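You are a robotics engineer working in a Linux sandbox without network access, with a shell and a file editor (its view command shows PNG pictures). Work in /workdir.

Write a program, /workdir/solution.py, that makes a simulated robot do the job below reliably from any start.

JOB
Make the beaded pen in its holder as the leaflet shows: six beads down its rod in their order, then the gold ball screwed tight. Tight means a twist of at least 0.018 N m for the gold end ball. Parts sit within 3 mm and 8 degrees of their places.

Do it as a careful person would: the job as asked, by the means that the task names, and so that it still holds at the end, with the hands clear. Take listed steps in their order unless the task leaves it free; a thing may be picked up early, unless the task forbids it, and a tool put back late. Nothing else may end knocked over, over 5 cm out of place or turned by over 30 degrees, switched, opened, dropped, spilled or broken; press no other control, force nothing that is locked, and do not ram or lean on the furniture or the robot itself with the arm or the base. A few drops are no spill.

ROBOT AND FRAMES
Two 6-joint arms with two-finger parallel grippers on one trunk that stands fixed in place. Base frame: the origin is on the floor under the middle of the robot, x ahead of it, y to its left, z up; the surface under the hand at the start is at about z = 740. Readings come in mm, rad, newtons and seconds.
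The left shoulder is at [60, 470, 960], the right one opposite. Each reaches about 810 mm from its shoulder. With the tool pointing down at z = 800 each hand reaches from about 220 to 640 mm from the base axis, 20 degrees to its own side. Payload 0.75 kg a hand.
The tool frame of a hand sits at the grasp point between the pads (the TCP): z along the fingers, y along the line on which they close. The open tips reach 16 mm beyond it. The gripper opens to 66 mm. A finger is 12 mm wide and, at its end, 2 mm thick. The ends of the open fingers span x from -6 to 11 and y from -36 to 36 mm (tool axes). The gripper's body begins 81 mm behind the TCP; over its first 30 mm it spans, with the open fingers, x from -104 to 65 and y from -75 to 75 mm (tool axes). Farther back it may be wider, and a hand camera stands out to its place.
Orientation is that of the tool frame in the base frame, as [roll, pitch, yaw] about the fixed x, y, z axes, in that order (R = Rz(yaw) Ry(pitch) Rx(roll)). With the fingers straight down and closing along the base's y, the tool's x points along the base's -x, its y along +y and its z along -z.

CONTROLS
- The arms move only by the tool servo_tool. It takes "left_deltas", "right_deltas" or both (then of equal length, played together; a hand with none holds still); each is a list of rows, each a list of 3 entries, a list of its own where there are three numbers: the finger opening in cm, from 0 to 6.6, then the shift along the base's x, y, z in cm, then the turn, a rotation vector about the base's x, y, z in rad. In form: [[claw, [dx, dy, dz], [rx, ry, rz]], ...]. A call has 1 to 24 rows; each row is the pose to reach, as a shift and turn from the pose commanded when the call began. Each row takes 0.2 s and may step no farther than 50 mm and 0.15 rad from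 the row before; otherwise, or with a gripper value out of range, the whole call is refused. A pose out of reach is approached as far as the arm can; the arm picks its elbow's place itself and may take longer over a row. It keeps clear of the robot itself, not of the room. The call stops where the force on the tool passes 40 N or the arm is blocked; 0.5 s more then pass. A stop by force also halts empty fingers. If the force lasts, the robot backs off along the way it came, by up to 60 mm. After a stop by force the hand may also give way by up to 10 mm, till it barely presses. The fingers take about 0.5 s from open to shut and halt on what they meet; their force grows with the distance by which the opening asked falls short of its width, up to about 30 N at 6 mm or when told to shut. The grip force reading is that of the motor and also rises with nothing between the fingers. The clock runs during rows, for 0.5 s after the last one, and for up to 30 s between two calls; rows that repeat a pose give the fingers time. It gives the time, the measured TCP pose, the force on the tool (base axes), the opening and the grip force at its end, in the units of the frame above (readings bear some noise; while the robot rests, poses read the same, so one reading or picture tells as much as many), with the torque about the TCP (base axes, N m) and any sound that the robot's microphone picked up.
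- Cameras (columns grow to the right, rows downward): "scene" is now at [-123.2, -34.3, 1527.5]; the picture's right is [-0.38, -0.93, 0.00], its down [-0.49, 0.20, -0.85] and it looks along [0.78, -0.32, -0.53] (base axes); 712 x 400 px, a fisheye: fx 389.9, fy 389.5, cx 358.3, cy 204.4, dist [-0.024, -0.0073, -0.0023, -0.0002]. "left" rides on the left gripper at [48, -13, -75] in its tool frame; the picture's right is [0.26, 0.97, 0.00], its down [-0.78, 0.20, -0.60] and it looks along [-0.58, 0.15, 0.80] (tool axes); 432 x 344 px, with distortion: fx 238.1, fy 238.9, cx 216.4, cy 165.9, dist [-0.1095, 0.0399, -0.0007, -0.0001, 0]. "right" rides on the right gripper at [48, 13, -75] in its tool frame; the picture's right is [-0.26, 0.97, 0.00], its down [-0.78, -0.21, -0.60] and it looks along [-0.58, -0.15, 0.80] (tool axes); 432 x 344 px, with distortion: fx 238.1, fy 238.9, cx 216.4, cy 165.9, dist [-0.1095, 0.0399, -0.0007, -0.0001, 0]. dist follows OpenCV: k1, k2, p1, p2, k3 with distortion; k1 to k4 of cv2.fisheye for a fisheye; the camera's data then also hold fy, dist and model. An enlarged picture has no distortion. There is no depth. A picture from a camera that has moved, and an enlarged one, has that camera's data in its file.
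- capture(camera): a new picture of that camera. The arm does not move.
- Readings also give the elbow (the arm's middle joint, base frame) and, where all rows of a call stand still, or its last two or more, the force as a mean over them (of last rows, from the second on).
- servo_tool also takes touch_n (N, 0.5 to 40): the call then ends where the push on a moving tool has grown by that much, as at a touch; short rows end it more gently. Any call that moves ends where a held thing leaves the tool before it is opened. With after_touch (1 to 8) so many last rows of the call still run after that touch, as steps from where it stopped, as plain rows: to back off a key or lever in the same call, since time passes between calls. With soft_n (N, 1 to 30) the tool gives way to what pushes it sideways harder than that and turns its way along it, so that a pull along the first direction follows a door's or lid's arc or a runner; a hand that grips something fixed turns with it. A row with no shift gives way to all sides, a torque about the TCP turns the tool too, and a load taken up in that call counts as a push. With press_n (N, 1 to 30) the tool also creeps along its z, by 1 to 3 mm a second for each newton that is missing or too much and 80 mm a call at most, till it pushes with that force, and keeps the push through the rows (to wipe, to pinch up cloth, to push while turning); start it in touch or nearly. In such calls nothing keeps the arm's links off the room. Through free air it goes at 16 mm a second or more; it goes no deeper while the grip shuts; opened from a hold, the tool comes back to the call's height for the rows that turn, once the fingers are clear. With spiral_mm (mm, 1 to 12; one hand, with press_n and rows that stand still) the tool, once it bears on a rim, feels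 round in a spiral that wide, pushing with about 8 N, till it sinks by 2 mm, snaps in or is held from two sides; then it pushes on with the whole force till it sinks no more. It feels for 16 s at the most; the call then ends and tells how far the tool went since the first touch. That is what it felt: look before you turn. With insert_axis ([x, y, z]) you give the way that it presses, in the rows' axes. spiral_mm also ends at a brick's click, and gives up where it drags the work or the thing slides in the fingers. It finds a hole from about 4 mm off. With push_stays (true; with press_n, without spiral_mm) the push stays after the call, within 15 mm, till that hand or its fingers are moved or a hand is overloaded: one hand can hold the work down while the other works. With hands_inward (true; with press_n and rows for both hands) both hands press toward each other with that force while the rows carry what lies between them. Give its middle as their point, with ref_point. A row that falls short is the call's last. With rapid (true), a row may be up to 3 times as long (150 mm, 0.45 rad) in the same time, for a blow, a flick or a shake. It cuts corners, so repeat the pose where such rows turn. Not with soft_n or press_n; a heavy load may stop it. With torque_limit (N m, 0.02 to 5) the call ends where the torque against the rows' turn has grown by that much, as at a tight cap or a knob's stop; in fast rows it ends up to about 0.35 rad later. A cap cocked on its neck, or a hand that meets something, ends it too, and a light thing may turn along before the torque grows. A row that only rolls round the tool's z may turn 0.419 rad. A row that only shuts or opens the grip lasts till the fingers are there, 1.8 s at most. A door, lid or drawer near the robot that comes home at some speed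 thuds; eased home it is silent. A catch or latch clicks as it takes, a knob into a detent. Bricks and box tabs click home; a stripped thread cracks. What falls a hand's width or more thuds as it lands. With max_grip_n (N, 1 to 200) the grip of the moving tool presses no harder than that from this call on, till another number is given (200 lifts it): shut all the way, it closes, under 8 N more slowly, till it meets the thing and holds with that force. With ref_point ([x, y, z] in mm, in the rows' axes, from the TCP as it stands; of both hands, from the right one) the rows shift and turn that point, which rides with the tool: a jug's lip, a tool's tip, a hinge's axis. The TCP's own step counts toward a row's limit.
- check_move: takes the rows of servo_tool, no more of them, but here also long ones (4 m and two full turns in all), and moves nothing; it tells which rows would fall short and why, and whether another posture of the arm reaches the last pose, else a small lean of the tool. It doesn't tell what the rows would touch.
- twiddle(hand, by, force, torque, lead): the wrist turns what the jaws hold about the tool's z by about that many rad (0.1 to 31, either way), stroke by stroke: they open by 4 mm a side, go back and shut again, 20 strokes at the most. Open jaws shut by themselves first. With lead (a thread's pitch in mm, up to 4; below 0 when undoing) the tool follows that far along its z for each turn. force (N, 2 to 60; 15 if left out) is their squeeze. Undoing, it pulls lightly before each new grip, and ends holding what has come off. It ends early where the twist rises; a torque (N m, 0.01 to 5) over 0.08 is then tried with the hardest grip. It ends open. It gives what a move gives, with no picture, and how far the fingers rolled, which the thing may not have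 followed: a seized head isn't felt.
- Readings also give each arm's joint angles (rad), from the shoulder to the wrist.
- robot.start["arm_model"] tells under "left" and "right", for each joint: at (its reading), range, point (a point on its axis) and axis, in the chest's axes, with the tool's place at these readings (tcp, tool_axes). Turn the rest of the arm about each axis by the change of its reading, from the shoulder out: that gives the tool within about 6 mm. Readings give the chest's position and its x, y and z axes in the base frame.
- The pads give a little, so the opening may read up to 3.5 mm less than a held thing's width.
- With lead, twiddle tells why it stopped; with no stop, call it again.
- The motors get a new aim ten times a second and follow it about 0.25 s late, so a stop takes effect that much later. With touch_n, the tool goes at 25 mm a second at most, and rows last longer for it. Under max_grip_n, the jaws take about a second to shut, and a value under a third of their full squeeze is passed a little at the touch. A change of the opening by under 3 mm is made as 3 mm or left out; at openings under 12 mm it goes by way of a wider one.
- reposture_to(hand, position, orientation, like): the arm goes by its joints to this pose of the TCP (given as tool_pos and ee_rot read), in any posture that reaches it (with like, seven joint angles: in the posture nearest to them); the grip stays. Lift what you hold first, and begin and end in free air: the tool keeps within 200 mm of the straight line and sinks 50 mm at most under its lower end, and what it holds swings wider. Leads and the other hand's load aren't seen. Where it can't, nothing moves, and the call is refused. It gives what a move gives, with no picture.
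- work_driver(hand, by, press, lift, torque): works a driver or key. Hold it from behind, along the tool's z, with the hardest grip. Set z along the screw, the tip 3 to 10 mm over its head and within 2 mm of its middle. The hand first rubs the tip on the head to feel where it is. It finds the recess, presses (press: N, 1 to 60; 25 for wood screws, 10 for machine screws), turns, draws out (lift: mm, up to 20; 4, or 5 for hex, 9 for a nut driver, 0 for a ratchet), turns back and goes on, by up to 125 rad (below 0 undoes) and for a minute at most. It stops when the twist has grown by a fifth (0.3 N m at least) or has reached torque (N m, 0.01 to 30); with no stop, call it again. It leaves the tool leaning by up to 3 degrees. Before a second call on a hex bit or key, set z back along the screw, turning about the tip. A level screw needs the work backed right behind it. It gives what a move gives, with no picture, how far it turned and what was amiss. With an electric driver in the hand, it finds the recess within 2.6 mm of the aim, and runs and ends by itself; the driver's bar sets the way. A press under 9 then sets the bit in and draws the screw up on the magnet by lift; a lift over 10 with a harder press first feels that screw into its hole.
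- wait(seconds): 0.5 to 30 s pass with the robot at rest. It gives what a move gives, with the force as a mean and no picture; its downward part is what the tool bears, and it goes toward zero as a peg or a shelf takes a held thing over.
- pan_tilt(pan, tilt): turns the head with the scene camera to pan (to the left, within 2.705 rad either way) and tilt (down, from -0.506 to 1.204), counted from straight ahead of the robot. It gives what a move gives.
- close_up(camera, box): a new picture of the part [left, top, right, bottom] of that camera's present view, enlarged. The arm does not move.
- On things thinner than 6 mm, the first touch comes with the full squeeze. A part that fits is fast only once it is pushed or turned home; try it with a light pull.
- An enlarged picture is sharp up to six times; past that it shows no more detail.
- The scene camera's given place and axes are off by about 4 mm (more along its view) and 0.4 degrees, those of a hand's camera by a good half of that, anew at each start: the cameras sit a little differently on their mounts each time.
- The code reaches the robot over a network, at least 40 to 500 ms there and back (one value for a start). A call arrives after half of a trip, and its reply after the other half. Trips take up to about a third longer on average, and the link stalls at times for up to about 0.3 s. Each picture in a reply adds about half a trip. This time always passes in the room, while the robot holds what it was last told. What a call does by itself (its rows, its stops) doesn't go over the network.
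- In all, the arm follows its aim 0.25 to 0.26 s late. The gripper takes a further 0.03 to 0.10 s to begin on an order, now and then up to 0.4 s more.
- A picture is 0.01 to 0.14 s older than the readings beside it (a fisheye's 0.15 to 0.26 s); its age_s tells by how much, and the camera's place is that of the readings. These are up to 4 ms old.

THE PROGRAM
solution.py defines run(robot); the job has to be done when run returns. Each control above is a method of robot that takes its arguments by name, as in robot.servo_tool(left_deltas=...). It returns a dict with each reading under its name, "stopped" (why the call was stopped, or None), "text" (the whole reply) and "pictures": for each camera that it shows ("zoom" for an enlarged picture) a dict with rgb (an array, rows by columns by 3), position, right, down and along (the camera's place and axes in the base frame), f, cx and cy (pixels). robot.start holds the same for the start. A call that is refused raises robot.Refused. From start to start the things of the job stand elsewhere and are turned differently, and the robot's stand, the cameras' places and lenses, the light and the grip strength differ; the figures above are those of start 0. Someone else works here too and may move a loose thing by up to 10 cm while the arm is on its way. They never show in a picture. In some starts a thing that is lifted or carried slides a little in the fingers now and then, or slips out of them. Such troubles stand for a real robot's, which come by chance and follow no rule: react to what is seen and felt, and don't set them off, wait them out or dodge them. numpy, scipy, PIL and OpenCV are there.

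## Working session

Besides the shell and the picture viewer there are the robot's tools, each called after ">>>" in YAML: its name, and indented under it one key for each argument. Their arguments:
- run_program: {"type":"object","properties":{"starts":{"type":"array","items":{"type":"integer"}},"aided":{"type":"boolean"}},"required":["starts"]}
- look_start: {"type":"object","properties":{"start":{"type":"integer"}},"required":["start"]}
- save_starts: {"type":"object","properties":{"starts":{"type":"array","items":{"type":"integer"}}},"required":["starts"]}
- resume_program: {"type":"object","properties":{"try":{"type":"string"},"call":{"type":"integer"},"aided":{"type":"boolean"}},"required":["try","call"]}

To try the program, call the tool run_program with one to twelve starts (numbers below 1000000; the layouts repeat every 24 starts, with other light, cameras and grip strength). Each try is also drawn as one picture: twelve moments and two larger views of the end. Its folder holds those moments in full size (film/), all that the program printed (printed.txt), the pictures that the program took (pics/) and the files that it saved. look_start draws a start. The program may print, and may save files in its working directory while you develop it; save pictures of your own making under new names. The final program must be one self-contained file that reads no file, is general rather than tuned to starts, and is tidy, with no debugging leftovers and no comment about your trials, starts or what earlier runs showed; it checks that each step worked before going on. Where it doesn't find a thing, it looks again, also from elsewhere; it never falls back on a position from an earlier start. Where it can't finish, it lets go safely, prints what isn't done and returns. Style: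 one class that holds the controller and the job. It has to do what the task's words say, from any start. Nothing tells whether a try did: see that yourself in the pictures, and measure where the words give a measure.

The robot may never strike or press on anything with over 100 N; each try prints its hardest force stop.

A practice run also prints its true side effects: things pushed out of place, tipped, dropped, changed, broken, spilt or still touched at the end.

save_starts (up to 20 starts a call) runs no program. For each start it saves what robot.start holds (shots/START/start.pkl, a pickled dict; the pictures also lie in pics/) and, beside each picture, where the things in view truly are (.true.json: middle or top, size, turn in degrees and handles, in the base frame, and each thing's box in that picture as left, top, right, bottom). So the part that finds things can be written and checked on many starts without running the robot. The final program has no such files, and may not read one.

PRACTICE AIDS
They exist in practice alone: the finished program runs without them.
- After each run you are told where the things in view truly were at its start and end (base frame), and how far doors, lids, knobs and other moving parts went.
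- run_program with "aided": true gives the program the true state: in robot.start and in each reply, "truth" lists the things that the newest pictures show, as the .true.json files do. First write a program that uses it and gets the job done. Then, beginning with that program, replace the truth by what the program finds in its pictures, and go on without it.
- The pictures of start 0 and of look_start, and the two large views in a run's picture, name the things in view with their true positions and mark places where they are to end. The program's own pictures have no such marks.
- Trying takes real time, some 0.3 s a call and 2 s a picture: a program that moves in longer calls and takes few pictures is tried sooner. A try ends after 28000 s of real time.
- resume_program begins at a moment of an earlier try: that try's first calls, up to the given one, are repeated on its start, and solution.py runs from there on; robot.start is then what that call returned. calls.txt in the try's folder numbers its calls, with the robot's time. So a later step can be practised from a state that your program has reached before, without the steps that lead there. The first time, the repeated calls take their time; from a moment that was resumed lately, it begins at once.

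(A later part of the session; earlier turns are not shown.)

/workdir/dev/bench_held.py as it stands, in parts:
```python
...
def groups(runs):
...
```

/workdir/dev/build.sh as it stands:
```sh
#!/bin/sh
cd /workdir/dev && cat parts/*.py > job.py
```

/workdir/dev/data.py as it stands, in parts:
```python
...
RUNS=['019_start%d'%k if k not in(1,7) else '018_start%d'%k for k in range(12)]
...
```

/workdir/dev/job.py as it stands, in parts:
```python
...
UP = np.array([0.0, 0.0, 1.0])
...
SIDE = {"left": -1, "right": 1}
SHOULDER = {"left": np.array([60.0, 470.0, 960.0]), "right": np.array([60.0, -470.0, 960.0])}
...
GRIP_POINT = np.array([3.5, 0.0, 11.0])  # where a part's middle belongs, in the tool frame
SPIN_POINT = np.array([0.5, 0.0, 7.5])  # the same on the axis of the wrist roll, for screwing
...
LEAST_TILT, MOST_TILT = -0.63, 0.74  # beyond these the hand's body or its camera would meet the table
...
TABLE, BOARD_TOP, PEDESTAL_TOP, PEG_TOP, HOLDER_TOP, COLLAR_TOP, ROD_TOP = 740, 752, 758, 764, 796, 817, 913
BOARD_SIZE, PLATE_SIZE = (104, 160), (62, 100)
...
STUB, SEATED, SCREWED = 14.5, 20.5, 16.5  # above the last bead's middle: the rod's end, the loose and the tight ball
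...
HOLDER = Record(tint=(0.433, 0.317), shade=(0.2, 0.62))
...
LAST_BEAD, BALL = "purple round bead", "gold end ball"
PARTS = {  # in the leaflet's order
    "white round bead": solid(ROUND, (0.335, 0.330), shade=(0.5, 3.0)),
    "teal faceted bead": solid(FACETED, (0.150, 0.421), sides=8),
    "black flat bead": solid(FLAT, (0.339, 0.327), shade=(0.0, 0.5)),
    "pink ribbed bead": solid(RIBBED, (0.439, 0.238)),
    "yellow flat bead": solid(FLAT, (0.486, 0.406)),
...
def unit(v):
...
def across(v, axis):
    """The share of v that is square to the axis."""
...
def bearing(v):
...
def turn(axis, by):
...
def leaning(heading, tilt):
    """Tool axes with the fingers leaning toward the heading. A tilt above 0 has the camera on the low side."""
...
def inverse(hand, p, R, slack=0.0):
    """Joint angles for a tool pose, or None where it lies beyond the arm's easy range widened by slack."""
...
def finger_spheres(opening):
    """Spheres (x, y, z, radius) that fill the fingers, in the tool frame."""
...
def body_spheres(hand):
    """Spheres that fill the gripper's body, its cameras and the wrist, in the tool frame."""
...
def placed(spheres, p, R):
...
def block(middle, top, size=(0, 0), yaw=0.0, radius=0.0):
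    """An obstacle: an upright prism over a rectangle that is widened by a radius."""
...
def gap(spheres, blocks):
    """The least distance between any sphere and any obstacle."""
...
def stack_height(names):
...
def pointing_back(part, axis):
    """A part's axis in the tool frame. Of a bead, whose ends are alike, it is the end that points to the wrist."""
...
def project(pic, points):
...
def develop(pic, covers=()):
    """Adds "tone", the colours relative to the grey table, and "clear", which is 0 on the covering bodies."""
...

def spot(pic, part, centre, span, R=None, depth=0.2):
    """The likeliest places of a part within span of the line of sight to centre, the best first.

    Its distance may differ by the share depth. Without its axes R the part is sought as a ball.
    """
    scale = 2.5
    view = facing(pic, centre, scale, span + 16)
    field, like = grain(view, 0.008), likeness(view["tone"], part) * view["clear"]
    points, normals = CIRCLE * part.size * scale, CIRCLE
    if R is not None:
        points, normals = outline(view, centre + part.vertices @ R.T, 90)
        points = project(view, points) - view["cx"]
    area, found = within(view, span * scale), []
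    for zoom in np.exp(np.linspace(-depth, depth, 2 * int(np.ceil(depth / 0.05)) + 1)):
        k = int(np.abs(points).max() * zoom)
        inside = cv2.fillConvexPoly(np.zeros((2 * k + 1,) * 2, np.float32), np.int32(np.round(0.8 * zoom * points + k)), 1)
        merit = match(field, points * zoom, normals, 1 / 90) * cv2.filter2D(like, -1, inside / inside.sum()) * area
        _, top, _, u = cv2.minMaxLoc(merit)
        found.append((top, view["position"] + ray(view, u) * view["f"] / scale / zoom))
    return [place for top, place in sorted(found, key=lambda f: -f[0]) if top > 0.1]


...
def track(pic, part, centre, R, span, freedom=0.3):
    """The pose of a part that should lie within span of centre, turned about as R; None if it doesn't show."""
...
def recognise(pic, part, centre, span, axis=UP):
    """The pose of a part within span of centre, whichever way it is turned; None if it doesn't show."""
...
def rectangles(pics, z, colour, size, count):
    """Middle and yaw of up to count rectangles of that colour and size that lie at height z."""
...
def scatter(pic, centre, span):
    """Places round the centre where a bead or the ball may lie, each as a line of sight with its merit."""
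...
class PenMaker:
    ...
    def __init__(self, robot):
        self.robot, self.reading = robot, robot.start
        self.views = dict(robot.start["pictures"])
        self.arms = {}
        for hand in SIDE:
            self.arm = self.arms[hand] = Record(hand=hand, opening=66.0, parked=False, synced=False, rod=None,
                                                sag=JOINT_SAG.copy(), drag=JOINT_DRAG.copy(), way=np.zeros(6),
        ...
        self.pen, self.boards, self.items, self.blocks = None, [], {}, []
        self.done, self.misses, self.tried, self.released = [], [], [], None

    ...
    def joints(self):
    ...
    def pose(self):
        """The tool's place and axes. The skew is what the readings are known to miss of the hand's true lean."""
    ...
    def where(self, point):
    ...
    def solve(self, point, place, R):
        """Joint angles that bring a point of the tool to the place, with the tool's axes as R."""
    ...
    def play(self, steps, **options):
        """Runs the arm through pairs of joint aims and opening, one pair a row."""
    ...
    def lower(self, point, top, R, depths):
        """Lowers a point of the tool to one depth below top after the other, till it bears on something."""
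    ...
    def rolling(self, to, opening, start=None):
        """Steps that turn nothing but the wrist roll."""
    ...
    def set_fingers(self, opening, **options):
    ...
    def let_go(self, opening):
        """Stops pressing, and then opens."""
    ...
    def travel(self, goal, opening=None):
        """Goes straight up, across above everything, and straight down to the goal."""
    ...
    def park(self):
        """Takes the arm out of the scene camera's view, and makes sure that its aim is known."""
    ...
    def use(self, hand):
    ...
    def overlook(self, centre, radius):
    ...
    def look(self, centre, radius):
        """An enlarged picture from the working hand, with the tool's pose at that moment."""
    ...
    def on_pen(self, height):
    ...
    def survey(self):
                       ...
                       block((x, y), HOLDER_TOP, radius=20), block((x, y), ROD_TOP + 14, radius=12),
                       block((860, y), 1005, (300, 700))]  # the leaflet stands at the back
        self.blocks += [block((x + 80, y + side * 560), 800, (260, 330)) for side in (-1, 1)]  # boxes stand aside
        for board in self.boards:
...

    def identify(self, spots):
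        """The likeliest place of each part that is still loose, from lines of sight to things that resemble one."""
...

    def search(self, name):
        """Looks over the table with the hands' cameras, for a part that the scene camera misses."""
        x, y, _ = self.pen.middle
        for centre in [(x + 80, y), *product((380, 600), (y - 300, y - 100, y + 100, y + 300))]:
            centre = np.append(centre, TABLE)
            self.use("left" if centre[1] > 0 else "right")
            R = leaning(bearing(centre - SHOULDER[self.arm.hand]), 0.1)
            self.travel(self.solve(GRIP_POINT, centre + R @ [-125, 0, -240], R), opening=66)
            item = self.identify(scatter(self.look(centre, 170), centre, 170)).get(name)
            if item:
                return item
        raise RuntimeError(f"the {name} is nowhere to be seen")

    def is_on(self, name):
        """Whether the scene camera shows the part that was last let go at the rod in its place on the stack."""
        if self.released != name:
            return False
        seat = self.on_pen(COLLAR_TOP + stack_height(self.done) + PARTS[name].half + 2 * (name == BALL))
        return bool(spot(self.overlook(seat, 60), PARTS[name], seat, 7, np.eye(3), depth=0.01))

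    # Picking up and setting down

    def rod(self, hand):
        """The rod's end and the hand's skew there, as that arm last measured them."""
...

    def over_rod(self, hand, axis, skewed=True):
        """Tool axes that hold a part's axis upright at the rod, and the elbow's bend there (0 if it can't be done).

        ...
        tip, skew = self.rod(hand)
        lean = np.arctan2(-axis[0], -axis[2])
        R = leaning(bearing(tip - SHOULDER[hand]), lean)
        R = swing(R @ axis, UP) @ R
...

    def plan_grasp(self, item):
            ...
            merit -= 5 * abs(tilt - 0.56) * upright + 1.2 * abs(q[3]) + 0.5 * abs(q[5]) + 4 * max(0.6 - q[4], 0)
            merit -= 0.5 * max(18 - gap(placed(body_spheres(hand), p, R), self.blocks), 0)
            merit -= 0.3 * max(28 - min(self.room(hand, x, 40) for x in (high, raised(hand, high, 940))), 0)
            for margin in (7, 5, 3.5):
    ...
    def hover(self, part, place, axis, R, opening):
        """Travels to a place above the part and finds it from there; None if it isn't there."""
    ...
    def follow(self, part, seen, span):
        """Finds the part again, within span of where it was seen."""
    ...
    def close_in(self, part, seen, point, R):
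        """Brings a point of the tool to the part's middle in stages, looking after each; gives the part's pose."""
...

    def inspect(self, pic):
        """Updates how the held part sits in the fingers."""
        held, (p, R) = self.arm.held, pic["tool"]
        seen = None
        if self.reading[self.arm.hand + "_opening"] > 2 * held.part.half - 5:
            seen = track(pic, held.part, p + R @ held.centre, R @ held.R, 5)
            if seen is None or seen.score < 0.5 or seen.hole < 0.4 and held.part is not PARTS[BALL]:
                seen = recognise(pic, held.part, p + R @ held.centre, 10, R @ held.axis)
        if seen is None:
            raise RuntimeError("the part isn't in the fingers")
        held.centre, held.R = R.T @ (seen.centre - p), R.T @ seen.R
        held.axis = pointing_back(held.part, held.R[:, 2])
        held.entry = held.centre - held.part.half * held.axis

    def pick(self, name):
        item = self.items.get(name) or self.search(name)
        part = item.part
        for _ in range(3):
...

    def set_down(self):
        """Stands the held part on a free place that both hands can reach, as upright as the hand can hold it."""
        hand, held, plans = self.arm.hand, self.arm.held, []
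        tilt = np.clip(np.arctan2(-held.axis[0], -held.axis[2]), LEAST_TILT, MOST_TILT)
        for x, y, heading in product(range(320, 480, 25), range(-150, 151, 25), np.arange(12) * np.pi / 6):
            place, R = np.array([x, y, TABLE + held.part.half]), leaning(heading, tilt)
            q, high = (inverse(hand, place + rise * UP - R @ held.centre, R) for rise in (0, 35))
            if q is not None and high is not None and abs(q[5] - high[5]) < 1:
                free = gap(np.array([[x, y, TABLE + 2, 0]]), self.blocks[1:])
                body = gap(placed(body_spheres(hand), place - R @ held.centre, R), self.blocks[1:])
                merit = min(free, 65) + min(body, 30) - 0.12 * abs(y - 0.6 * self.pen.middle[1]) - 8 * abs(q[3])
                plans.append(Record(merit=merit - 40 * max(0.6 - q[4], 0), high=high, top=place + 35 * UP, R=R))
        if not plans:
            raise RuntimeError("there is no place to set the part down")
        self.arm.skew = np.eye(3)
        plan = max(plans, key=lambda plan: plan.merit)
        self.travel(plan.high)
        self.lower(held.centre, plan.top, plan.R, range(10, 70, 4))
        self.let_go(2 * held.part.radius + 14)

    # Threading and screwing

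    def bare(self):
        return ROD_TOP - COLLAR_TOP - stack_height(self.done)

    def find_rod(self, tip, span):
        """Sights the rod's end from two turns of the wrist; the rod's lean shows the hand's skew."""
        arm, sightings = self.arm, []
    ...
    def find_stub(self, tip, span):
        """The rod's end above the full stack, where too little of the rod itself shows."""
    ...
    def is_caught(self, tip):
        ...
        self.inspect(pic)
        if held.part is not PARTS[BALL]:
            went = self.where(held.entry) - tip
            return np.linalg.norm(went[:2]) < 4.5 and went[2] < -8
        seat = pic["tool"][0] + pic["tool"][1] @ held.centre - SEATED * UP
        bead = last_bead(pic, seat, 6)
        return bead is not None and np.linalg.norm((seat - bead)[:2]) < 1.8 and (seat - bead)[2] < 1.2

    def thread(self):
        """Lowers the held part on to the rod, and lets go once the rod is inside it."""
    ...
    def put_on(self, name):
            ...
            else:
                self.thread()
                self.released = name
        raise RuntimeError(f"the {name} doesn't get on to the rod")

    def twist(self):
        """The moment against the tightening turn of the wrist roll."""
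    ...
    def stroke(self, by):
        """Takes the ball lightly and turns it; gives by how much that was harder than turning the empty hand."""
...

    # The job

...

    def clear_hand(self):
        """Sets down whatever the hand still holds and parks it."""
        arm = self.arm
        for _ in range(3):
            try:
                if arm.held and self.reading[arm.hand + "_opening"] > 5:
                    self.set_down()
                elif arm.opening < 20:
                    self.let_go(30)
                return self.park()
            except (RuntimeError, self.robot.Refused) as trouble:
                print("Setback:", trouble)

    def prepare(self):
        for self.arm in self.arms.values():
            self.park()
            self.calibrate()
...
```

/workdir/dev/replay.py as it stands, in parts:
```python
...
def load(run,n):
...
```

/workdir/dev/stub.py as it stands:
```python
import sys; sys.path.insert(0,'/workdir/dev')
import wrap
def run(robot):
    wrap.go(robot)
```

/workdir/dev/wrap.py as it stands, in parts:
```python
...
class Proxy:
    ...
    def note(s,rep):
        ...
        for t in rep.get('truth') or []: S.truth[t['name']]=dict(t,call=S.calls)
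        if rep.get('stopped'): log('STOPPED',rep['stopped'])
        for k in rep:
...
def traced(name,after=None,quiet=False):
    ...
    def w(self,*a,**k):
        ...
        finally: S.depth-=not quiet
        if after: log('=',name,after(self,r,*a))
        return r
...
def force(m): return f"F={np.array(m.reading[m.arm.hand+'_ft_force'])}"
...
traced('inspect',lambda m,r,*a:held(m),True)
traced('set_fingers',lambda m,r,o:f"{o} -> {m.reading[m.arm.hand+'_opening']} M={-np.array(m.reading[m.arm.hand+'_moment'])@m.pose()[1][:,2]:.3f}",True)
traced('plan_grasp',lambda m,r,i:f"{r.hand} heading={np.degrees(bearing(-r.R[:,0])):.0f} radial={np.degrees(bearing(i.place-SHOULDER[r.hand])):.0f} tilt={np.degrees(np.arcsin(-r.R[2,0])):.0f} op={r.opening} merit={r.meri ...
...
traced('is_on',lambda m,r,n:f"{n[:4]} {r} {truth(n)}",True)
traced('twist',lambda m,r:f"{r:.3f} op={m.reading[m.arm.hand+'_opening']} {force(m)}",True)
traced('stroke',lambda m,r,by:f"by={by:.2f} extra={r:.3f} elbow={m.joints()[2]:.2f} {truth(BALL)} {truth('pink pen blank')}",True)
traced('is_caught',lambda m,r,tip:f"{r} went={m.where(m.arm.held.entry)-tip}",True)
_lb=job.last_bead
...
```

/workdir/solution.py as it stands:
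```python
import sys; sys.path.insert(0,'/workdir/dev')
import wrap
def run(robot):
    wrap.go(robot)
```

```bash
cd /workdir
cat > /tmp/body.py <<'EOF'
import sys; sys.path.insert(0,'/workdir/dev')
from job import *
P=[(755,0,0,107),(755,1.57,0,119),(755,3.14,0,102),(755,0,.55,177),(755,1.57,.6,153),(755,-1.57,.3,151),(790,0,0,96),(790,1.57,0,114),(790,3.14,0,96),(790,0,.55,174),(790,1.57,.6,119),(790,-1.57,.3,114)]
best=[]
for xf in range(140,220,5):
  for top in range(780,860,5):
    g=[gap(placed(np.vstack([finger_spheres(26),body_spheres('right')]),np.array([100+s,-150,z]),leaning(h,t)),[block((0,0),top,(2*xf,1300))]) for z,h,t,s in P]
    best.append((np.std(g),xf,top,np.round(g,0)))
for b in sorted(best,key=lambda b:b[0])[:8]: print(b)
EOF
python3 /tmp/body.py; grep -B12 -A6 "is_caught False" runs/027_start{4,10,11}/log.txt | grep -E "align tip|lower went|track|recog|caught|inspect|rod #|move" | cut -c14-190 | sed 's/sag=.*//'; python3 dev/mont.py /tmp/m.jpg 4 300 runs/027_start2/dbg/05[58]*.jpg runs/027_start2/dbg/06[01]*.jpg
```

```text
(np.float64(3.1943616129230055), 195, 835, array([-20., -15., -14., -13., -19., -11., -22., -20., -16., -16., -15.,
       -20.]))
(np.float64(3.1943616129230055), 200, 840, array([-25., -20., -19., -18., -24., -16., -27., -25., -21., -21., -20.,
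       -25.]))
(np.float64(3.1943616129230055), 205, 845, array([-30., -25., -24., -23., -29., -21., -32., -30., -26., -26., -25.,
       -30.]))
(np.float64(3.1943616129230055), 210, 850, array([-35., -30., -29., -28., -34., -26., -37., -35., -31., -31., -30.,
       -35.]))
(np.float64(3.1943616129230055), 215, 855, array([-40., -35., -34., -33., -39., -31., -42., -40., -36., -36., -35.,
       -40.]))
(np.float64(3.200765692019203), 190, 830, array([-15., -10.,  -9.,  -8., -14.,  -6., -17., -15., -11., -11., -10.,
       -15.]))
(np.float64(3.3474585230017158), 180, 820, array([-5., -0.,  1.,  2., -3.,  7., -5., -3.,  0.,  1.,  0., -5.]))
(np.float64(3.366500575509519), 185, 825, array([-10.,  -5.,  -4.,  -3.,  -9.,  -0., -12., -10.,  -6.,  -5.,  -5.,
       -10.]))
t4/log.txt- 238  307.8    track #51 yell d=[-0.1 -0.0 -1.4] tool=[5.6 -0.0 11.1] axis=[0.5 0.3]+ sc=0.86 hole=0.87 0.1s
t4/log.txt- 238  307.8    = inspect c=[5.6 -0.0 11.1] lean=34.7 side=-0.1 op=17.1 yell@238:[476.0, -38.0, 924.0] t1 y-159
t4/log.txt- 238  307.8    rod #52 merit=3.25 d=[-0.5 -0.0 0.8]
t4/log.txt- 238  307.8   = align tip=[472.6 -33.7 912.9] off=[-0.1 -0.7 6.3] elbow=1.351 pink@238:[475.0, -40.0, 829.0] t0 y-90 yell@238:[476.0, -38.0, 924.0] t1 y-159
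t4/log.txt- 239  309.1   = move err=[-0.8 -0.4 -1.9] dq=[2 3 -1 -4 6 12] -+++-- 
t4/log.txt- 240  310.1   = move err=[-0.9 0.0 -0.8] dq=[0 -1 4 4 -2 -3] -+-+++ 
t4/log.txt- 241  311.5    = move err=[2.0 1.0 2.3] dq=[0 4 -14 -3 9 3] -++--- 
t4/log.txt- 242  312.9    = move err=[3.8 3.8 10.5] dq=[0 -8 -11 -3 -13 -3] -++--- 
t4/log.txt- 242  312.9   = lower went=[4.4 4.1 -0.2]
t4/log.txt- 243  312.9   track #53 yell d=[0.3 0.1 -0.1] tool=[5.5 -0.1 11.4] axis=[-1.1 -0.9]+ sc=0.84 hole=0.84 0.1s
t4/log.txt- 243  312.9   = inspect c=[5.5 -0.1 11.4] lean=34.6 side=0.1 op=17.1 yell@243:[480.0, -34.0, 917.0] t1 y-159
t4/log.txt: 243  312.9   = is_caught False went=[4.6 4.3 -0.3]
t4/log.txt- 244  314.7   = move err=[0.1 -0.6 1.6] dq=[-1 -3 0 0 2 -2] ---++- 
t4/log.txt- 246  315.9    rod #54 merit=2.73 d=[0.4 -0.5 1.1]
t4/log.txt- 248  317.9    rod #55 merit=2.73 d=[-0.4 0.2 1.0]
t10/log.txt- 148  229.1    rod #31 merit=2.71 d=[0.1 -0.5 0.9]
t10/log.txt- 148  229.1   = align tip=[477.1 6.3 917.8] off=[-0.2 0.5 6.9] elbow=1.236 pink@148:[475.0, 10.0, 829.0] t0 y-90 blac@148:[476.0, 10.0, 925.0] t1 y29
t10/log.txt- 149  231.3   = move err=[-1.7 -3.5 -4.1] dq=[-3 -3 15 7 2 -7] -+-++- 
t10/log.txt- 150  232.6   = move err=[-1.0 -2.2 -4.2] dq=[0 -2 15 -4 -8 1] ++--++ 
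t10/log.txt- 151  233.8   = move err=[-0.4 -0.9 -2.4] dq=[0 1 4 -3 0 1] ++--++ 
t10/log.txt- 152  235.0   = move err=[-0.7 -0.2 -1.0] dq=[0 -1 5 3 -3 -4] ++--++ 
t10/log.txt- 153  237.0    = move err=[1.7 1.8 5.0] dq=[1 2 -18 -6 10 2] --++-- 
t10/log.txt- 154  239.5    = move err=[5.5 3.7 11.3] dq=[-1 -3 -20 -6 -10 3] -+++-- 
t10/log.txt- 154  239.5   = lower went=[5.9 4.5 -0.5]
t10/log.txt- 155  239.5   track #32 blac d=[0.2 0.1 -0.1] tool=[3.5 -0.3 11.5] axis=[-1.5 -1.5]+ sc=0.79 hole=0.77 0.1s
t10/log.txt- 155  239.5   = inspect c=[3.5 -0.3 11.5] lean=35.4 side=-0.6 op=16.8 blac@155:[481.0, 14.0, 918.0] t3 y29
t10/log.txt: 155  239.5   = is_caught False went=[6.2 4.6 -0.6]
t10/log.txt- 156  242.1   = move err=[0.0 1.3 3.3] dq=[2 -1 -8 -2 4 2] +---++ 
t10/log.txt- 158  243.5    rod #33 merit=2.35 d=[-0.2 0.4 1.6]
t10/log.txt- 160  246.4    rod #34 merit=2.91 d=[-0.9 1.4 0.9]
t11/log.txt- 103  138.6    rod #21 merit=2.40 d=[-0.3 0.4 0.5]
t11/log.txt- 103  138.6   = align tip=[475.7 10.5 912.1] off=[0.4 0.6 5.9] elbow=1.346 pink@103:[475.0, 10.0, 829.0] t0 y-90 teal@103:[476.0, 10.0, 926.0] t1 y-127
t11/log.txt- 104  140.4   = move err=[1.8 1.0 2.7] dq=[-3 -5 2 -3 -6 -1] -+-+-- 
t11/log.txt- 105  141.4   = move err=[-0.6 0.7 -1.6] dq=[1 -1 7 -9 -4 7] +++--+ 
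t11/log.txt- 106  142.6   = move err=[-0.9 1.4 -2.3] dq=[-1 0 4 1 4 -1] ++--++ 
t11/log.txt- 107  143.6   = move err=[0.1 0.3 1.5] dq=[-1 -2 -1 4 2 -5] ++--++ 
t11/log.txt- 108  145.3    = move err=[1.9 1.0 3.6] dq=[-5 -6 2 8 -5 -8] -+++-- 
t11/log.txt- 109  146.9    = move err=[3.2 -1.5 12.6] dq=[-1 -15 -6 -9 -7 7] +++--+ 
t11/log.txt- 109  146.9   = lower went=[3.6 -1.4 0.3]
t11/log.txt- 110  146.9   track #22 teal d=[0.0 -0.0 0.0] tool=[3.4 0.2 11.5] axis=[-1.7 0.4]+ sc=0.82 hole=0.76 0.1s
t11/log.txt- 110  146.9   = inspect c=[3.4 0.2 11.5] lean=38.4 side=-0.4 op=20.0 teal@110:[479.0, 8.0, 920.0] t2 y-128
t11/log.txt: 110  146.9   = is_caught False went=[3.7 -1.4 0.3]
t11/log.txt- 111  148.9   = move err=[-0.4 -0.9 -1.5] dq=[1 5 -6 1 7 4] +--++- 
t11/log.txt- 113  150.4    rod #23 merit=2.92 d=[0.2 -0.2 1.6]
t11/log.txt- 115  152.8    rod #24 merit=2.86 d=[-0.5 -1.3 1.3]
```

View /tmp/m.jpg

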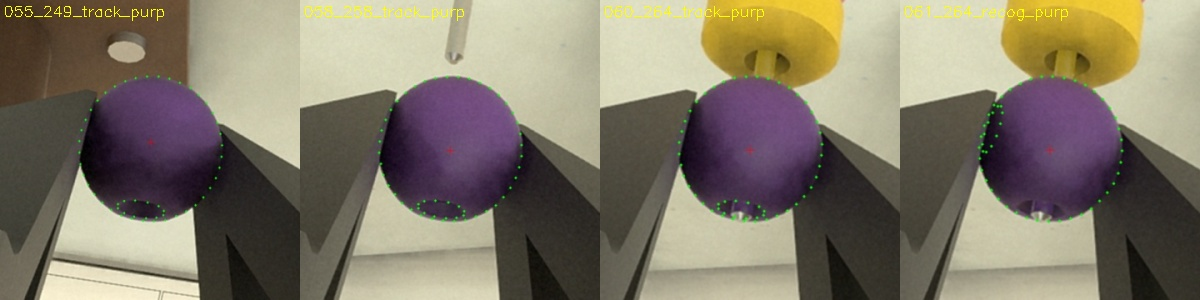

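```bash
cd /workdir; for s in 6 8 9 10; do grep -A9 -B3 "STOPPED" runs/027_start$s/log.txt | grep -E "move|STOP" | cut -c1-130; echo; done; cat dev/replay.py; cat runs/027_start4/pics/017_zoom.json | head -c 600; echo; grep -n "is_on" runs/027_start4/log.txt | cut -c1-100; ls runs/027_start4/pics | grep png | sed -n 8,40p | tr '\n' ' '
```

```text
 419  651.0   = move err=[0.8 0.4 1.8] dq=[0 -1 -3 0 0 -2] --+--+ sag=[-1 24 10 1 1] drag=[4 17 7]
 420  652.2   = move err=[0.4 -0.1 1.1] dq=[0 -1 -1 0 1 0] --+--+ sag=[-1 23 9 1 1] drag=[4 17 7]
 422  655.5  STOPPED stopped in row 6 (right hand): the held thing left the tool; the commanded pose is now the measured one
 426  662.1  = move err=[-1.2 2.4 -0.7] dq=[7 -2 4 -2 0 2] --++-- sag=[3 23 11 1 1] drag=[4 17 7]
 429  667.9  = move err=[-1.1 0.7 -2.3] dq=[1 3 1 5 1 -3] -+-+-- sag=[3 24 12 3 1] drag=[4 16 8]
 431  670.7   = move err=[1.8 -0.9 2.1] dq=[-1 3 -12 -5 10 -7] --+--- sag=[2 25 7 1 6] drag=[4 16 11]

 403  639.8  STOPPED stopped in row 9 (left hand): the held thing left the tool; the commanded pose is now the measured one
 407  647.5  = move err=[-2.5 -0.0 0.2] dq=[0 -16 21 2 -17 -2] -+--++ sag=[1 21 13 3 1] drag=[6 18 12]
 410  653.0  = move err=[-0.0 1.3 -1.9] dq=[-1 9 -11 0 15 -6] ++--++ sag=[1 25 7 3 9] drag=[7 18 12]
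 412  655.7   = move err=[-0.2 -0.7 -3.2] dq=[2 -2 15 -3 -18 -3] +++--+ sag=[2 25 12 3 3] drag=[7 18 8]

 430  596.2  STOPPED stopped in row 5 (left hand): the force on the tool passed its limit at 40 N (the readings are from after the
 434  602.3  = move err=[-2.4 -1.4 -0.9] dq=[5 -4 6 -2 4 5] -+-++- sag=[3 30 -3 -2 10] drag=[6 17 12]
 437  607.1  = move err=[0.0 0.5 -0.2] dq=[-2 -5 10 3 -8 -1] ++-+-+ sag=[3 27 3 -2 7] drag=[6 17 12]
 439  609.6   = move err=[-0.6 3.1 -3.6] dq=[-3 -7 24 1 -12 4] -++--+ sag=[2 23 11 -2 1] drag=[6 17 6]

 331  525.6   = move err=[1.0 -0.2 -0.2] dq=[0 4 -7 -4 3 3] -+++-- sag=[0 27 5 0 8] drag=[6 15 6]
 333  528.7  STOPPED stopped in row 3 (left hand): the force on the tool passed its limit at 40 N (the readings are from after the
 337  536.3  = move err=[-1.4 1.4 5.2] dq=[-5 -13 2 5 -5 0] +-+-++ sag=[-1 22 6 2 6] drag=[7 11 6]
 340  541.7  = move err=[0.9 -1.0 -3.5] dq=[0 7 -1 1 -5 -1] ++++-+ sag=[-1 25 5 2 4] drag=[7 10 6]
 342  544.2   = move err=[-1.0 -1.2 1.0] dq=[3 3 -9 -2 8 1] ++++-+ sag=[0 26 0 2 8] drag=[7 10 6]

"""load pictures that wrap.py kept"""
import sys,pickle,glob; sys.path.insert(0,'/workdir/dev')
import numpy as np,cv2
import job
from job import *
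np.set_printoptions(linewidth=200,precision=2,suppress=True)
def load(run,n):
    kind,p,a=pickle.load(open(f'/workdir/runs/{run}/dbg/{n:03d}.pkl' if isinstance(n,int) else n,'rb'))
    p['rgb']=cv2.imdecode(p.pop('png'),1)[:,:,::-1].copy(); clear=cv2.imdecode(p.pop('clear'),0).astype(np.float32)
    q=develop(p)
    # same white as in the run
    rgb=cv2.GaussianBlur(p['rgb'].astype(np.float32),(0,0),0.7)+2
    some=rgb[::4,::4][cv2.dilate(clear,np.ones((7,7)))[::4,::4]>0]
    grey=some[(np.ptp(some,axis=1)<0.13*some.sum(1))&(some.sum(1)>210)]
    white=np.median(grey,0) if len(grey)>100 else np.float32([140,133,118])
    q['tone']=rgb/white; q['clear']=clear; q['white']=white
    return kind,q,a
def pt(u,k): return tuple(np.round((np.asarray(u)+.5)*k-.5).astype(int))
def overlay(p,part,fits,c,r=18,size=480,gamma=.85):
    k=3; im=cv2.resize((255*np.clip(p['rgb']/np.percentile(p['rgb'],99.5),0,1)**gamma).astype(np.uint8),None,fx=k,fy=k,interpolation=cv2.INTER_CUBIC)
    for f,col in zip(fits,((0,255,0),(255,0,0),(0,0,255))):
        if f is None: continue
        for u in project(p,outline(p,f.centre+part.vertices@f.R.T,60)[0]): cv2.circle(im,pt(u,k),2,col,-1)
        ax=f.R[:,2]*np.sign(f.R[:,2]@(p['position']-f.centre))
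        for u in project(p,mouth(part,f.centre,ax)): cv2.circle(im,pt(u,k),2,col,-1)
    s=int(k*r*p['f']/((c-p['position'])@p['along'])); im=cv2.getRectSubPix(im,(2*s,2*s),tuple(float(x) for x in project(p,c)*k))
    return cv2.resize(im,(size,size),interpolation=cv2.INTER_AREA)[:,:,::-1].copy()
{"position": [-128.0, 2.4, 1503.0], "right": [0.031, -0.9995, 0.0], "down": [-0.7507, -0.0233, -0.6602], "along": [0.6599, 0.0205, -0.7511], "f": 1058.2, "cx": 99.6, "cy": 292.0, "age_s": 0.18}
30:  38   46.5  = is_on whit False whit@38:[382.0, -209.0, 748.0] t0 y-68
77:  78  101.9  = is_on whit True whit@78:[475.0, -40.0, 825.0] t0 y114
80:  80  101.9  = is_on teal False teal@79:[496.0, 245.0, 747.0] t0 y-168
138: 130  166.1  = is_on teal True teal@130:[475.0, -40.0, 841.0] t0 y66
141: 132  166.1  = is_on blac False blac@132:[561.0, -220.0, 763.0] t0 y-66
189: 172  218.3  = is_on blac True blac@172:[476.0, -39.0, 854.0] t1 y-64
192: 174  218.3  = is_on pink False pink@174:[538.0, -104.0, 751.0] t0 y-39
234: 208  265.8  = is_on pink True pink@208:[475.0, -39.0, 869.0] t0 y-40
237: 210  265.8  = is_on yell False yell@210:[499.0, -217.0, 763.0] t0 y-66
311: 268  337.6  = is_on yell True yell@268:[476.0, -39.0, 885.0] t1 y-159
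314: 270  337.6  = is_on purp False purp@270:[538.0, 18.0, 748.0] t0 y-65
360: 307  387.9  = is_on purp True purp@307:[475.0, -39.0, 898.0] t0 y-27
363: 309  387.9  = is_on gold False gold@309:[429.0, 252.0, 748.0] t0 y66
405: 341  434.8  = is_on gold True gold@341:[477.0, -40.0, 919.0] t1 y-108
015_scene.png 016_zoom.png 017_zoom.png 018_zoom.png 019_zoom.png 024_zoom.png 026_zoom.png 035_zoom.png 037_zoom.png 042_zoom.png 043_zoom.png 047_zoom.png 049_zoom.png 055_zoom.png 060_zoom.png 066_zoom.png 069_zoom.png 075_zoom.png 083_zoom.png 089_zoom.png 090_zoom.png 091_zoom.png 093_zoom.png 094_zoom.png 098_zoom.png 100_zoom.png 108_zoom.png 116_zoom.png 118_zoom.png 123_zoom.png 128_zoom.png 130_zoom.png 133_zoom.png 
```

```bash
cd /workdir; cat > dev/bench_on.py <<'EOF'
import sys,glob,json,re; sys.path.insert(0,'/workdir/dev')
import job,inspect
from job import *
src=inspect.getsource(job.spot).replace("return [place for top, place in sorted(found, key=lambda f: -f[0]) if top > 0.1]","return max(f[0] for f in found)").replace('def spot','def top')
exec(src)
names=list(PARTS); T={n:[] for n in names}; F={n:[] for n in names}; ims=[]
for run in sorted(glob.glob('/workdir/runs/0%s_start*'%sys.argv[1])):
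    pen=re.search(r'pen=\[([-\d.]+) ([-\d.]+)',open(run+'/log.txt').read()); pen=[float(x) for x in pen.groups()]
    k=0; first=True
    for js in sorted(glob.glob(run+'/pics/*_zoom.json')):
        d=json.load(open(js))
        if d['position'][2]<1400: continue
        pic={k2:np.array(v) if isinstance(v,list) else v for k2,v in d.items()}; pic['rgb']=cv2.imread(js[:-4]+'png')[:,:,::-1].copy()
        if d['f']<2500: continue
        pic=develop(pic)
        # which seat is it centred on?
        seats=[np.array([*pen,COLLAR_TOP+stack_height(names[:i])+PARTS[n].half+2*(n==BALL)]) for i,n in enumerate(names)]
        i=np.argmin([np.linalg.norm(project(pic,s)-np.array(pic['rgb'].shape[1::-1])/2) for s in seats])
        T[names[i]].append(top(pic,PARTS[names[i]],seats[i],7,np.eye(3),depth=0.01))
        if i<6: F[names[i+1]].append(top(pic,PARTS[names[i+1]],seats[i+1],7,np.eye(3),depth=0.01))
for n in names: print(n[:5],'T',np.sort(np.round(T[n],2)),'F',np.sort(np.round(F[n],2))[-4:])
EOF
python3 dev/bench_on.py '2[67]'; grep -n "bead board" runs/027_start2/log.txt | head -3; cat dev/brief.py | head -30
```

```text
white T [0.41 0.53 0.53 0.54 0.57 0.58 0.58 0.58 0.6  0.6  0.61] F []
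teal  T [0.56 0.57 0.58 0.59 0.59 0.61 0.63 0.63 0.68 0.68 0.68] F [0. 0. 0. 0.]
black T [0.7  0.73 0.73 0.74 0.75 0.75 0.75 0.76 0.78 0.78 0.79] F [0. 0. 0. 0.]
pink  T [0.43 0.68 0.7  0.7  0.71 0.71 0.72 0.73 0.73 0.73 0.74] F [0. 0. 0. 0.]
yello T [0.37 0.69 0.73 0.74 0.75 0.75 0.75 0.75 0.75 0.75 0.78] F [0. 0. 0. 0.]
purpl T [0.7  0.74 0.76 0.77 0.77 0.79 0.79 0.79 0.8  0.82] F [0. 0. 0. 0.]
gold  T [0.01 0.01 0.65 0.67 0.67 0.7  0.71 0.72 0.74 0.76 0.77] F [0.   0.   0.01 0.01]
"""one line per part of each run"""
import sys,re,glob
for d in sorted(glob.glob(f'/workdir/runs/{sys.argv[1]}*'),key=lambda x:int(x.split('start')[1].split('_')[0])):
    out=''; last=None; T=0
    for l in open(d+'/log.txt'):
        w=l.split()
        if not w or not w[0].isdigit(): out+=l; continue
        T=w[1]
        if m:=re.search(r'> put_on . (\w+)',l):
            if m[1]!=last: out+=f" || {m[1][:3].upper()}@{w[0]}"; last=m[1]
        elif m:=re.search(r'plan_grasp (\w)\w+ heading=(\S+) radial=\S+ tilt=(\S+)',l): out+=f" {m[1]}{m[3]}"
        elif '> set_down' in l: out+=' down'
        elif '> search' in l: out+=' SEARCH'
        elif '> tighten' in l: out+=f" || TIGHT{w[4]}@{w[0]},{w[1]}s"
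        elif m:=re.search(r'is_caught (\w+) went=(.*)',l): out+=' ok' if m[1]=='True' else f' MISS@{w[0]}{m[2]}'
        elif m:=re.search(r'(\w+) (#\d+).*NONE',l): out+=f" no-{m[1]}{m[2]}"
        elif (m:=re.search(r'RAISE \w+\(.(.{,48})',l)) and m[1] not in out[-60:]: out+=f" !{w[0]}:{m[1]}"
        elif '= stroke' in l: out+='.'
    print(d.split('/')[-1],f'{T}s',out)
```

```bash
cd /workdir; python3 - <<'EOF'
import re,glob,sys
sys.path.insert(0,'dev')
for run in sorted(glob.glob('runs/02[67]_start*')):
    pos={}; out=[]
    for l in open(run+'/log.txt'):
        if '= survey' in l:
            for n,v in re.findall(r'(gree|red |blue)\[([-\d ]+)\]',l):
                v=[int(x) for x in v.split()]
                if n in pos and max(abs(a-b) for a,b in zip(v,pos[n]))>2: out.append(f"{l.split()[0]}:{n}{[a-b for a,b in zip(v,pos[n])]}")
                pos[n]=v
    print(run,out)
from job import *
for t in (-.63,-.5,0,.56,.65,.74):
    print(t,[round(gap(placed(body_spheres('left'),np.array([0,0,z])-leaning(0,t)@GRIP_POINT,leaning(0,t)),[block((0,0),740,radius=2000)]),1) for z in (745,748)])
EOF
cat dev/data.py | head -30
```

```text
runs/026_start0 []
runs/026_start3 ['336:red [-1, -3, 0]', '336:gree[-1, -3, 1]']
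runs/026_start5 ['161:gree[-1, 5, -1]', '161:red [0, 4, 1]']
runs/026_start7 []
runs/027_start1 []
runs/027_start10 ['255:gree[-1, -3, 1]', '255:red [1, -5, 0]']
runs/027_start11 []
runs/027_start2 []
runs/027_start4 []
runs/027_start6 []
runs/027_start8 []
runs/027_start9 []
-0.63 [22.5, 25.5]
-0.5 [41.7, 44.7]
0 [76.0, 79.0]
0.56 [39.2, 42.2]
0.65 [31.5, 34.5]
0.74 [23.5, 26.5]
import pickle,cv2,numpy as np,sys
sys.path.insert(0,'/workdir/dev')
from scipy.spatial.transform import Rotation
def load(d):
    log,truth=pickle.load(open('/workdir/runs/%s/log.pkl'%d,'rb'))
    return log,truth
def pic(e):
    p=dict(e['pic']); p['rgb']=cv2.imdecode(p.pop('png'),1)[:,:,::-1].copy(); return p
def pose(e,h=None):
    h=h or e['cam']; return np.array(e['read'][h+'_tool_pos']),Rotation.from_euler('xyz',e['read'][h+'_ee_rot']).as_matrix()
def sheet(ims,cols,h,out='/tmp/m.png'):
    t=[]
    for name,im in ims:
        im=cv2.resize(im,(int(im.shape[1]*h/im.shape[0]),h),interpolation=cv2.INTER_AREA if im.shape[0]>h else cv2.INTER_CUBIC)
        im=np.ascontiguousarray(im[:,:,::-1]); cv2.putText(im,name,(3,13),0,0.45,(0,255,255),1); t.append(im)
    w=max(i.shape[1] for i in t); rows=-(-len(t)//cols); M=np.zeros((rows*h,cols*w,3),np.uint8)
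    for k,i in enumerate(t): M[k//cols*h:k//cols*h+h,k%cols*w:k%cols*w+i.shape[1]]=i
    cv2.imwrite(out,M)
RUNS=['019_start%d'%k if k not in(1,7) else '018_start%d'%k for k in range(12)]
def mount(k,h):
    st=pickle.load(open('/workdir/shots/%d/start.pkl'%k,'rb')); v=st['pictures'][h]
    p=np.array(st[h+'_tool_pos']); R=Rotation.from_euler('xyz',st[h+'_ee_rot']).as_matrix()
    return {key:(np.array(v[key])-p*(key=='position'))@R for key in('position','right','down','along')}
```

```bash
cd /workdir; cp dev/parts/3_job.py /tmp/3_job_027.py; python3 - <<'EOF'
import re
p='dev/parts/3_job.py'; s=open(p).read()
def rep(a,b):
    global s
    assert s.count(a)==1,(s.count(a),a)
    s=s.replace(a,b)
def between(a,b,new):
    global s
    i=s.index(a); j=s.index(b,i); s=s[:i]+new+s[j:]
rep("self.done, self.misses, self.tried, self.released = [], [], [], None","self.done, self.misses, self.tried, self.brought = [], [], [], None")
rep("""                       block((860, y), 1005, (300, 700))]  # the leaflet stands at the back
""","""                       block((0, 0), 830, (380, 1300)),  # the robot's own base plate
                       block((860, y), 1005, (300, 700))]  # the leaflet stands at the back
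""")
between("    def search(self, name):","    # Picking up and setting down",'''    def search(self, name):
        """Looks over the table with the hands' cameras, for a part that the scene camera misses."""
        for hand, distance, waist in product(SIDE, (620, 400), (0.9, 0.55, 0.2)):
            self.use(hand)
            heading = SIDE[hand] * waist
            centre = np.append(SHOULDER[hand][:2], TABLE) + turn("z", heading)[:, 0] * distance
            R = leaning(heading, -0.3)
            self.travel(self.solve(GRIP_POINT, centre + R @ [220, 0, -194], R), opening=66)
            item = self.identify(scatter(self.look(centre, 190), centre, 190)).get(name)
            if item:
                return item
        raise RuntimeError(f"the {name} is nowhere to be seen")

    def is_on(self, name):
        """Whether the scene camera shows the part that was last brought to the rod in its place on the stack."""
        if self.brought != name:
            return False
        seat = self.on_pen(COLLAR_TOP + stack_height(self.done) + PARTS[name].half + 2 * (name == BALL))
        return bool(spot(self.overlook(seat, 60), PARTS[name], seat, 7, np.eye(3), depth=0.01, least=0.2))

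''')
rep("""            lean = np.arctan2(-axis[0], -axis[2])
            merit = np.interp(self.over_rod""","""            lean, clear = np.arctan2(-axis[0], -axis[2]), gap(placed(body_spheres(hand), p, R), self.blocks)
            merit = np.interp(self.over_rod""")
rep("            merit -= 0.5 * max(18 - gap(placed(body_spheres(hand), p, R), self.blocks), 0)\n","            merit -= 0.5 * max(18 - clear, 0) + 50 * (clear < 0)\n")
between("    def inspect(self, pic):","    def pick(self, name):",'''    def inspect(self, pic):
        """Updates how the held part sits in the fingers."""
        held, (p, R) = self.arm.held, pic["tool"]
        seen = None
        if self.reading[self.arm.hand + "_opening"] > 2 * held.part.half - 5:
            seen = track(pic, held.part, p + R @ held.centre, R @ held.R, 5)
            if seen is None or seen.score < 0.5 or seen.hole < 0.4 and held.part is not PARTS[BALL]:
                anew = recognise(pic, held.part, p + R @ held.centre, 10, R @ held.axis)
                if not seen or anew and (anew.score > seen.score + 0.15 or anew.hole > max(seen.hole + 0.2, 0.6)):
                    seen = anew
        if seen is None:
            raise RuntimeError("the part isn't in the fingers")
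        held.centre, held.R = R.T @ (seen.centre - p), R.T @ seen.R
        held.axis = pointing_back(held.part, held.R[:, 2])
        held.entry = held.centre - held.part.half * held.axis

''')
between("    def set_down(self):","    # Threading and screwing",'''    def set_down(self):
        """Stands the held part on a free place that both hands can reach, as upright as the hand can hold it.

        A part that will still lie is laid with its top toward an arm, which can then raise it further.
        """
        hand, held, plans = self.arm.hand, self.arm.held, []
        tilt = np.clip(np.arctan2(-held.axis[0], -held.axis[2]), LEAST_TILT, MOST_TILT)
        for x, y, heading in product(range(330, 500, 25), range(-200, 201, 25), np.arange(12) * np.pi / 6):
            place, R = np.array([x, y, TABLE + held.part.half]), leaning(heading, tilt)
            q, high = (inverse(hand, place + rise * UP - R @ held.centre, R) for rise in (0, 35))
            if q is None or high is None or abs(q[5] - high[5]) > 1:
                continue
            free = gap(np.array([[x, y, TABLE + 2, 0]]), self.blocks[1:])
            clear = gap(placed(body_spheres(hand), place - R @ held.centre, R), self.blocks[1:])
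            merit = min(free, 65) + min(clear, 30) + 5 * min(clear - 15, 0) - 0.12 * abs(y - 0.6 * self.pen.middle[1])
            merit += 30 * max(across(R @ held.axis, UP) @ unit(shoulder - place) for shoulder in SHOULDER.values())
            merit -= 8 * abs(q[3]) + 40 * max(0.6 - q[4], 0)
            plans.append(Record(merit=merit, high=high, place=place, R=R))
        if not plans:
            raise RuntimeError("there is no place to set the part down")
        self.arm.skew = np.eye(3)
        plan = max(plans, key=lambda plan: plan.merit)
        self.travel(plan.high)
        self.lower(held.centre, plan.place + 35 * UP, plan.R, range(10, 70, 4))
        self.let_go(2 * held.part.radius + 14)

''')
rep("""        if held.part is not PARTS[BALL]:
            went = self.where(held.entry) - tip
            return np.linalg.norm(went[:2]) < 4.5 and went[2] < -8
        seat = pic["tool"][0] + pic["tool"][1] @ held.centre - SEATED * UP
""","""        if held.part is not PARTS[BALL]:
            went = self.where(held.centre) - held.part.half * UP - tip
            return np.linalg.norm(went[:2]) < 4.5 and went[2] < -8
        seat = pic["tool"][0] + pic["tool"][1] @ held.centre - SEATED * UP
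""")
rep("""                self.thread()
                self.released = name
""","""                self.brought = name
                self.thread()
""")
between("    def twist(self):","    # The job",'''    def stroke(self, by, **options):
        """Takes the ball, turns it and lets it go again; tells whether a torque limit ended the turn."""
        arm, resisted = self.arm, False
        self.set_fingers(0, max_grip_n=14)
        if self.reading[arm.hand + "_opening"] < 12:
            raise RuntimeError("the fingers have missed the ball")
        try:
            self.play(self.rolling(arm.aim[5] + SIDE[arm.hand] * by, 0), **options)
        except RuntimeError:
            resisted = "torque" in str(self.reading["stopped"])
            if not resisted:
                raise
        self.set_fingers(26)
        return resisted

    def tighten(self):
        """Turns the ball stroke by stroke with the wrist roll, till it is down and has twice resisted the twist.

        The hand stands as upright as its reach allows; the more it leans, the shorter its strokes must be.
        The wrist swings back a little after a stop, so the last two strokes run on with the fingers slipping.
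        """
        ball, plans = PARTS[BALL], list(product(np.arange(0.21, 0.8, 0.02), SIDE))
        tilt, hand = max(plans, key=lambda plan: min(self.over_rod(plan[1], -turn("y", plan[0])[:, 2])[1], 0.78))
        self.use(hand)
        arm = self.arm
        tip, arm.skew = self.rod(hand)
        R = leaning(bearing(tip - SHOULDER[hand]), tilt)
        seen = self.hover(ball, tip + 4 * UP, UP, R, 26)
        if seen is None:
            raise RuntimeError("the ball isn't on the rod")
        middle, most = arm.aim[5], np.arcsin(min(0.27 / np.sin(tilt), 1))
        start, turned, firm = 0, 0, 0
        while firm < 4:
            if turned > 70:
                raise RuntimeError("the ball doesn't come tight")
            seen = self.close_in(ball, seen, SPIN_POINT, R @ turn("z", start))
            by = (0.4 if firm else min(0.6 + turned / 3, most)) - start
            resisted = self.stroke(by, **{"torque_limit": TIGHT} if firm < 2 else {})
            turned += by
            start = -0.4 if firm or resisted else -min(turned / 3, most)
            self.play(self.rolling(middle + SIDE[hand] * start, 26))
            seen = self.follow(ball, seen, 5)
            if resisted or firm >= 2:
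                firm = firm + 1 if self.is_down(seen.centre) else 0

    def is_down(self, centre):
        """Whether the ball with this middle is screwed down on to the last bead."""
        return np.linalg.norm(centre - self.find_stub(centre - 3 * UP, 6) + STUB * UP) < SCREWED + 1

''')
between("    def clear_hand(self):","    def prepare(self):",'''    def clear_hand(self):
        """Sets down whatever the hand still holds and parks it."""
        arm = self.arm
        for _ in range(4):
            try:
                if arm.held and self.reading[arm.hand + "_opening"] > 5:
                    self.set_down()
                elif arm.opening < 20:
                    self.let_go(30)
                return self.park()
            except (RuntimeError, self.robot.Refused) as trouble:
                print("Setback:", trouble)
                self.blocks.append(block(self.pose()[0], TABLE + 20, radius=20))
        raise RuntimeError(f"the {arm.hand} hand can't be cleared")

''')
open(p,'w').write(s)

p='dev/parts/2_vision.py'; s=open(p).read()
rep("def spot(pic, part, centre, span, R=None, depth=0.2):","def spot(pic, part, centre, span, R=None, depth=0.2, least=0.1):")
rep("if top > 0.1]","if top > least]")
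open(p,'w').write(s)
p='dev/parts/1_head.py'; s=open(p).read()
rep("TILES = ","TIGHT = 0.02  # N m, a little more than the job asks for\nTILES = ")
open(p,'w').write(s)

p='dev/wrap.py'; s=open(p).read()
between("traced('twist'","traced('is_caught'","""traced('stroke',lambda m,r,by:f"by={by:.2f} resisted={r} elbow={m.joints()[2]:.2f} before: {truth(BALL)} {truth('pink pen blank')}",True)
traced('is_down',lambda m,r,c:f"{r} {truth(BALL)}",True)
traced('identify',lambda m,r,spots:' '.join(f"{n[:4]}{i.place.round().astype(int)}{i.merit:.2f}" for n,i in r.items()) if spots and spots[0].origin[2]<1400 else '',True)
""")
rep("if after: log('=',name,after(self,r,*a))","if after and (text:=after(self,r,*a)): log('=',name,text)")
rep("if rep.get('stopped'): log('STOPPED',rep['stopped'])","if rep.get('stopped'): log('STOPPED',rep['stopped'].split(';')[0],*[rep.get(h+k) for h in SIDE for k in ('_ft_force','_moment','_opening') if h in rep['stopped']])")
rep("{m.reading[m.arm.hand+'_opening']} M=","{m.reading[m.arm.hand+'_opening']} {force(m)} M=")
open(p,'w').write(s)
EOF
sh dev/build.sh; sed -i 's/top > 0.1\]/top > least]/' dev/bench_on.py; cat > /tmp/t.py <<'EOF'
import sys,inspect; sys.path.insert(0,'/workdir/dev')
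import job
from job import *
from data import *
src=inspect.getsource(job.spot).replace("return [place for top, place in sorted(found, key=lambda f: -f[0]) if top > least]","return max(f[0] for f in found)").replace('def spot','def top')
exec(src)
for run in RUNS:
    log,truth=load(run)
    t=[develop(pic(e)) for e in log if e['name'].startswith('tile')]
    pen=rectangles(t,TABLE+5,HOLDER,PLATE_SIZE,1)[0]
    e=next(e for e in log if e['name']=='pen'); p=develop(pic(e))
    print(run,round(p['f']),round(top(p,PARTS['white round bead'],np.r_[pen.middle[:2],825.5],7,np.eye(3),depth=.01),2),end='; ')
for hand,distance,waist in product(SIDE,(620,400),(0.9,0.55,0.2)):
    heading=SIDE[hand]*waist; centre=np.append(SHOULDER[hand][:2],TABLE)+turn("z",heading)[:,0]*distance; R=leaning(heading,-.3)
    p=centre+R@[220,0,-194]-R@GRIP_POINT
    print(hand,centre.round(),p.round(),np.round(inverse(hand,p,R,slack=1),2))
EOF
python3 /tmp/t.py
```

```text
019_start0 2083 0.09; 018_start1 2151 0.07; 019_start2 2171 0.05; 019_start3 2171 0.04; 019_start4 2086 0.06; 019_start5 2094 0.08; 019_start6 2083 0.04; 018_start7 2056 0.06; 019_start8 2094 0.09; 019_start9 2171 0.04; 019_start10 2100 0.12; 019_start11 2100 0.07; left [445. -16. 740.] [ 354.   99. 1000.] [0.9  0.68 0.78 0.   1.99 0.  ]
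left [589. 146. 740.] [ 464.  222. 1000.] [0.55 0.68 0.78 0.   1.99 0.  ]
left [668. 347. 740.] [ 524.  376. 1000.] [0.2  0.68 0.78 0.   1.99 0.  ]
left [309. 157. 740.] [ 218.  271. 1000.] [ 0.9  -0.12  1.95  0.    1.62  0.  ]
left [401. 261. 740.] [ 276.  337. 1000.] [ 0.55 -0.12  1.95  0.    1.62 -0.  ]
left [452. 391. 740.] [ 309.  420. 1000.] [ 0.2  -0.12  1.95  0.    1.62  0.  ]
right [445.  16. 740.] [ 354.  -99. 1000.] [0.9  0.68 0.78 0.   1.99 0.  ]
right [ 589. -146.  740.] [ 464. -222. 1000.] [0.55 0.68 0.78 0.   1.99 0.  ]
right [ 668. -347.  740.] [ 524. -376. 1000.] [0.2  0.68 0.78 0.   1.99 0.  ]
right [ 309. -157.  740.] [ 218. -271. 1000.] [ 0.9  -0.12  1.95  0.    1.62  0.  ]
right [ 401. -261.  740.] [ 276. -337. 1000.] [ 0.55 -0.12  1.95  0.    1.62 -0.  ]
right [ 452. -391.  740.] [ 309. -420. 1000.] [ 0.2  -0.12  1.95  0.    1.62  0.  ]
```

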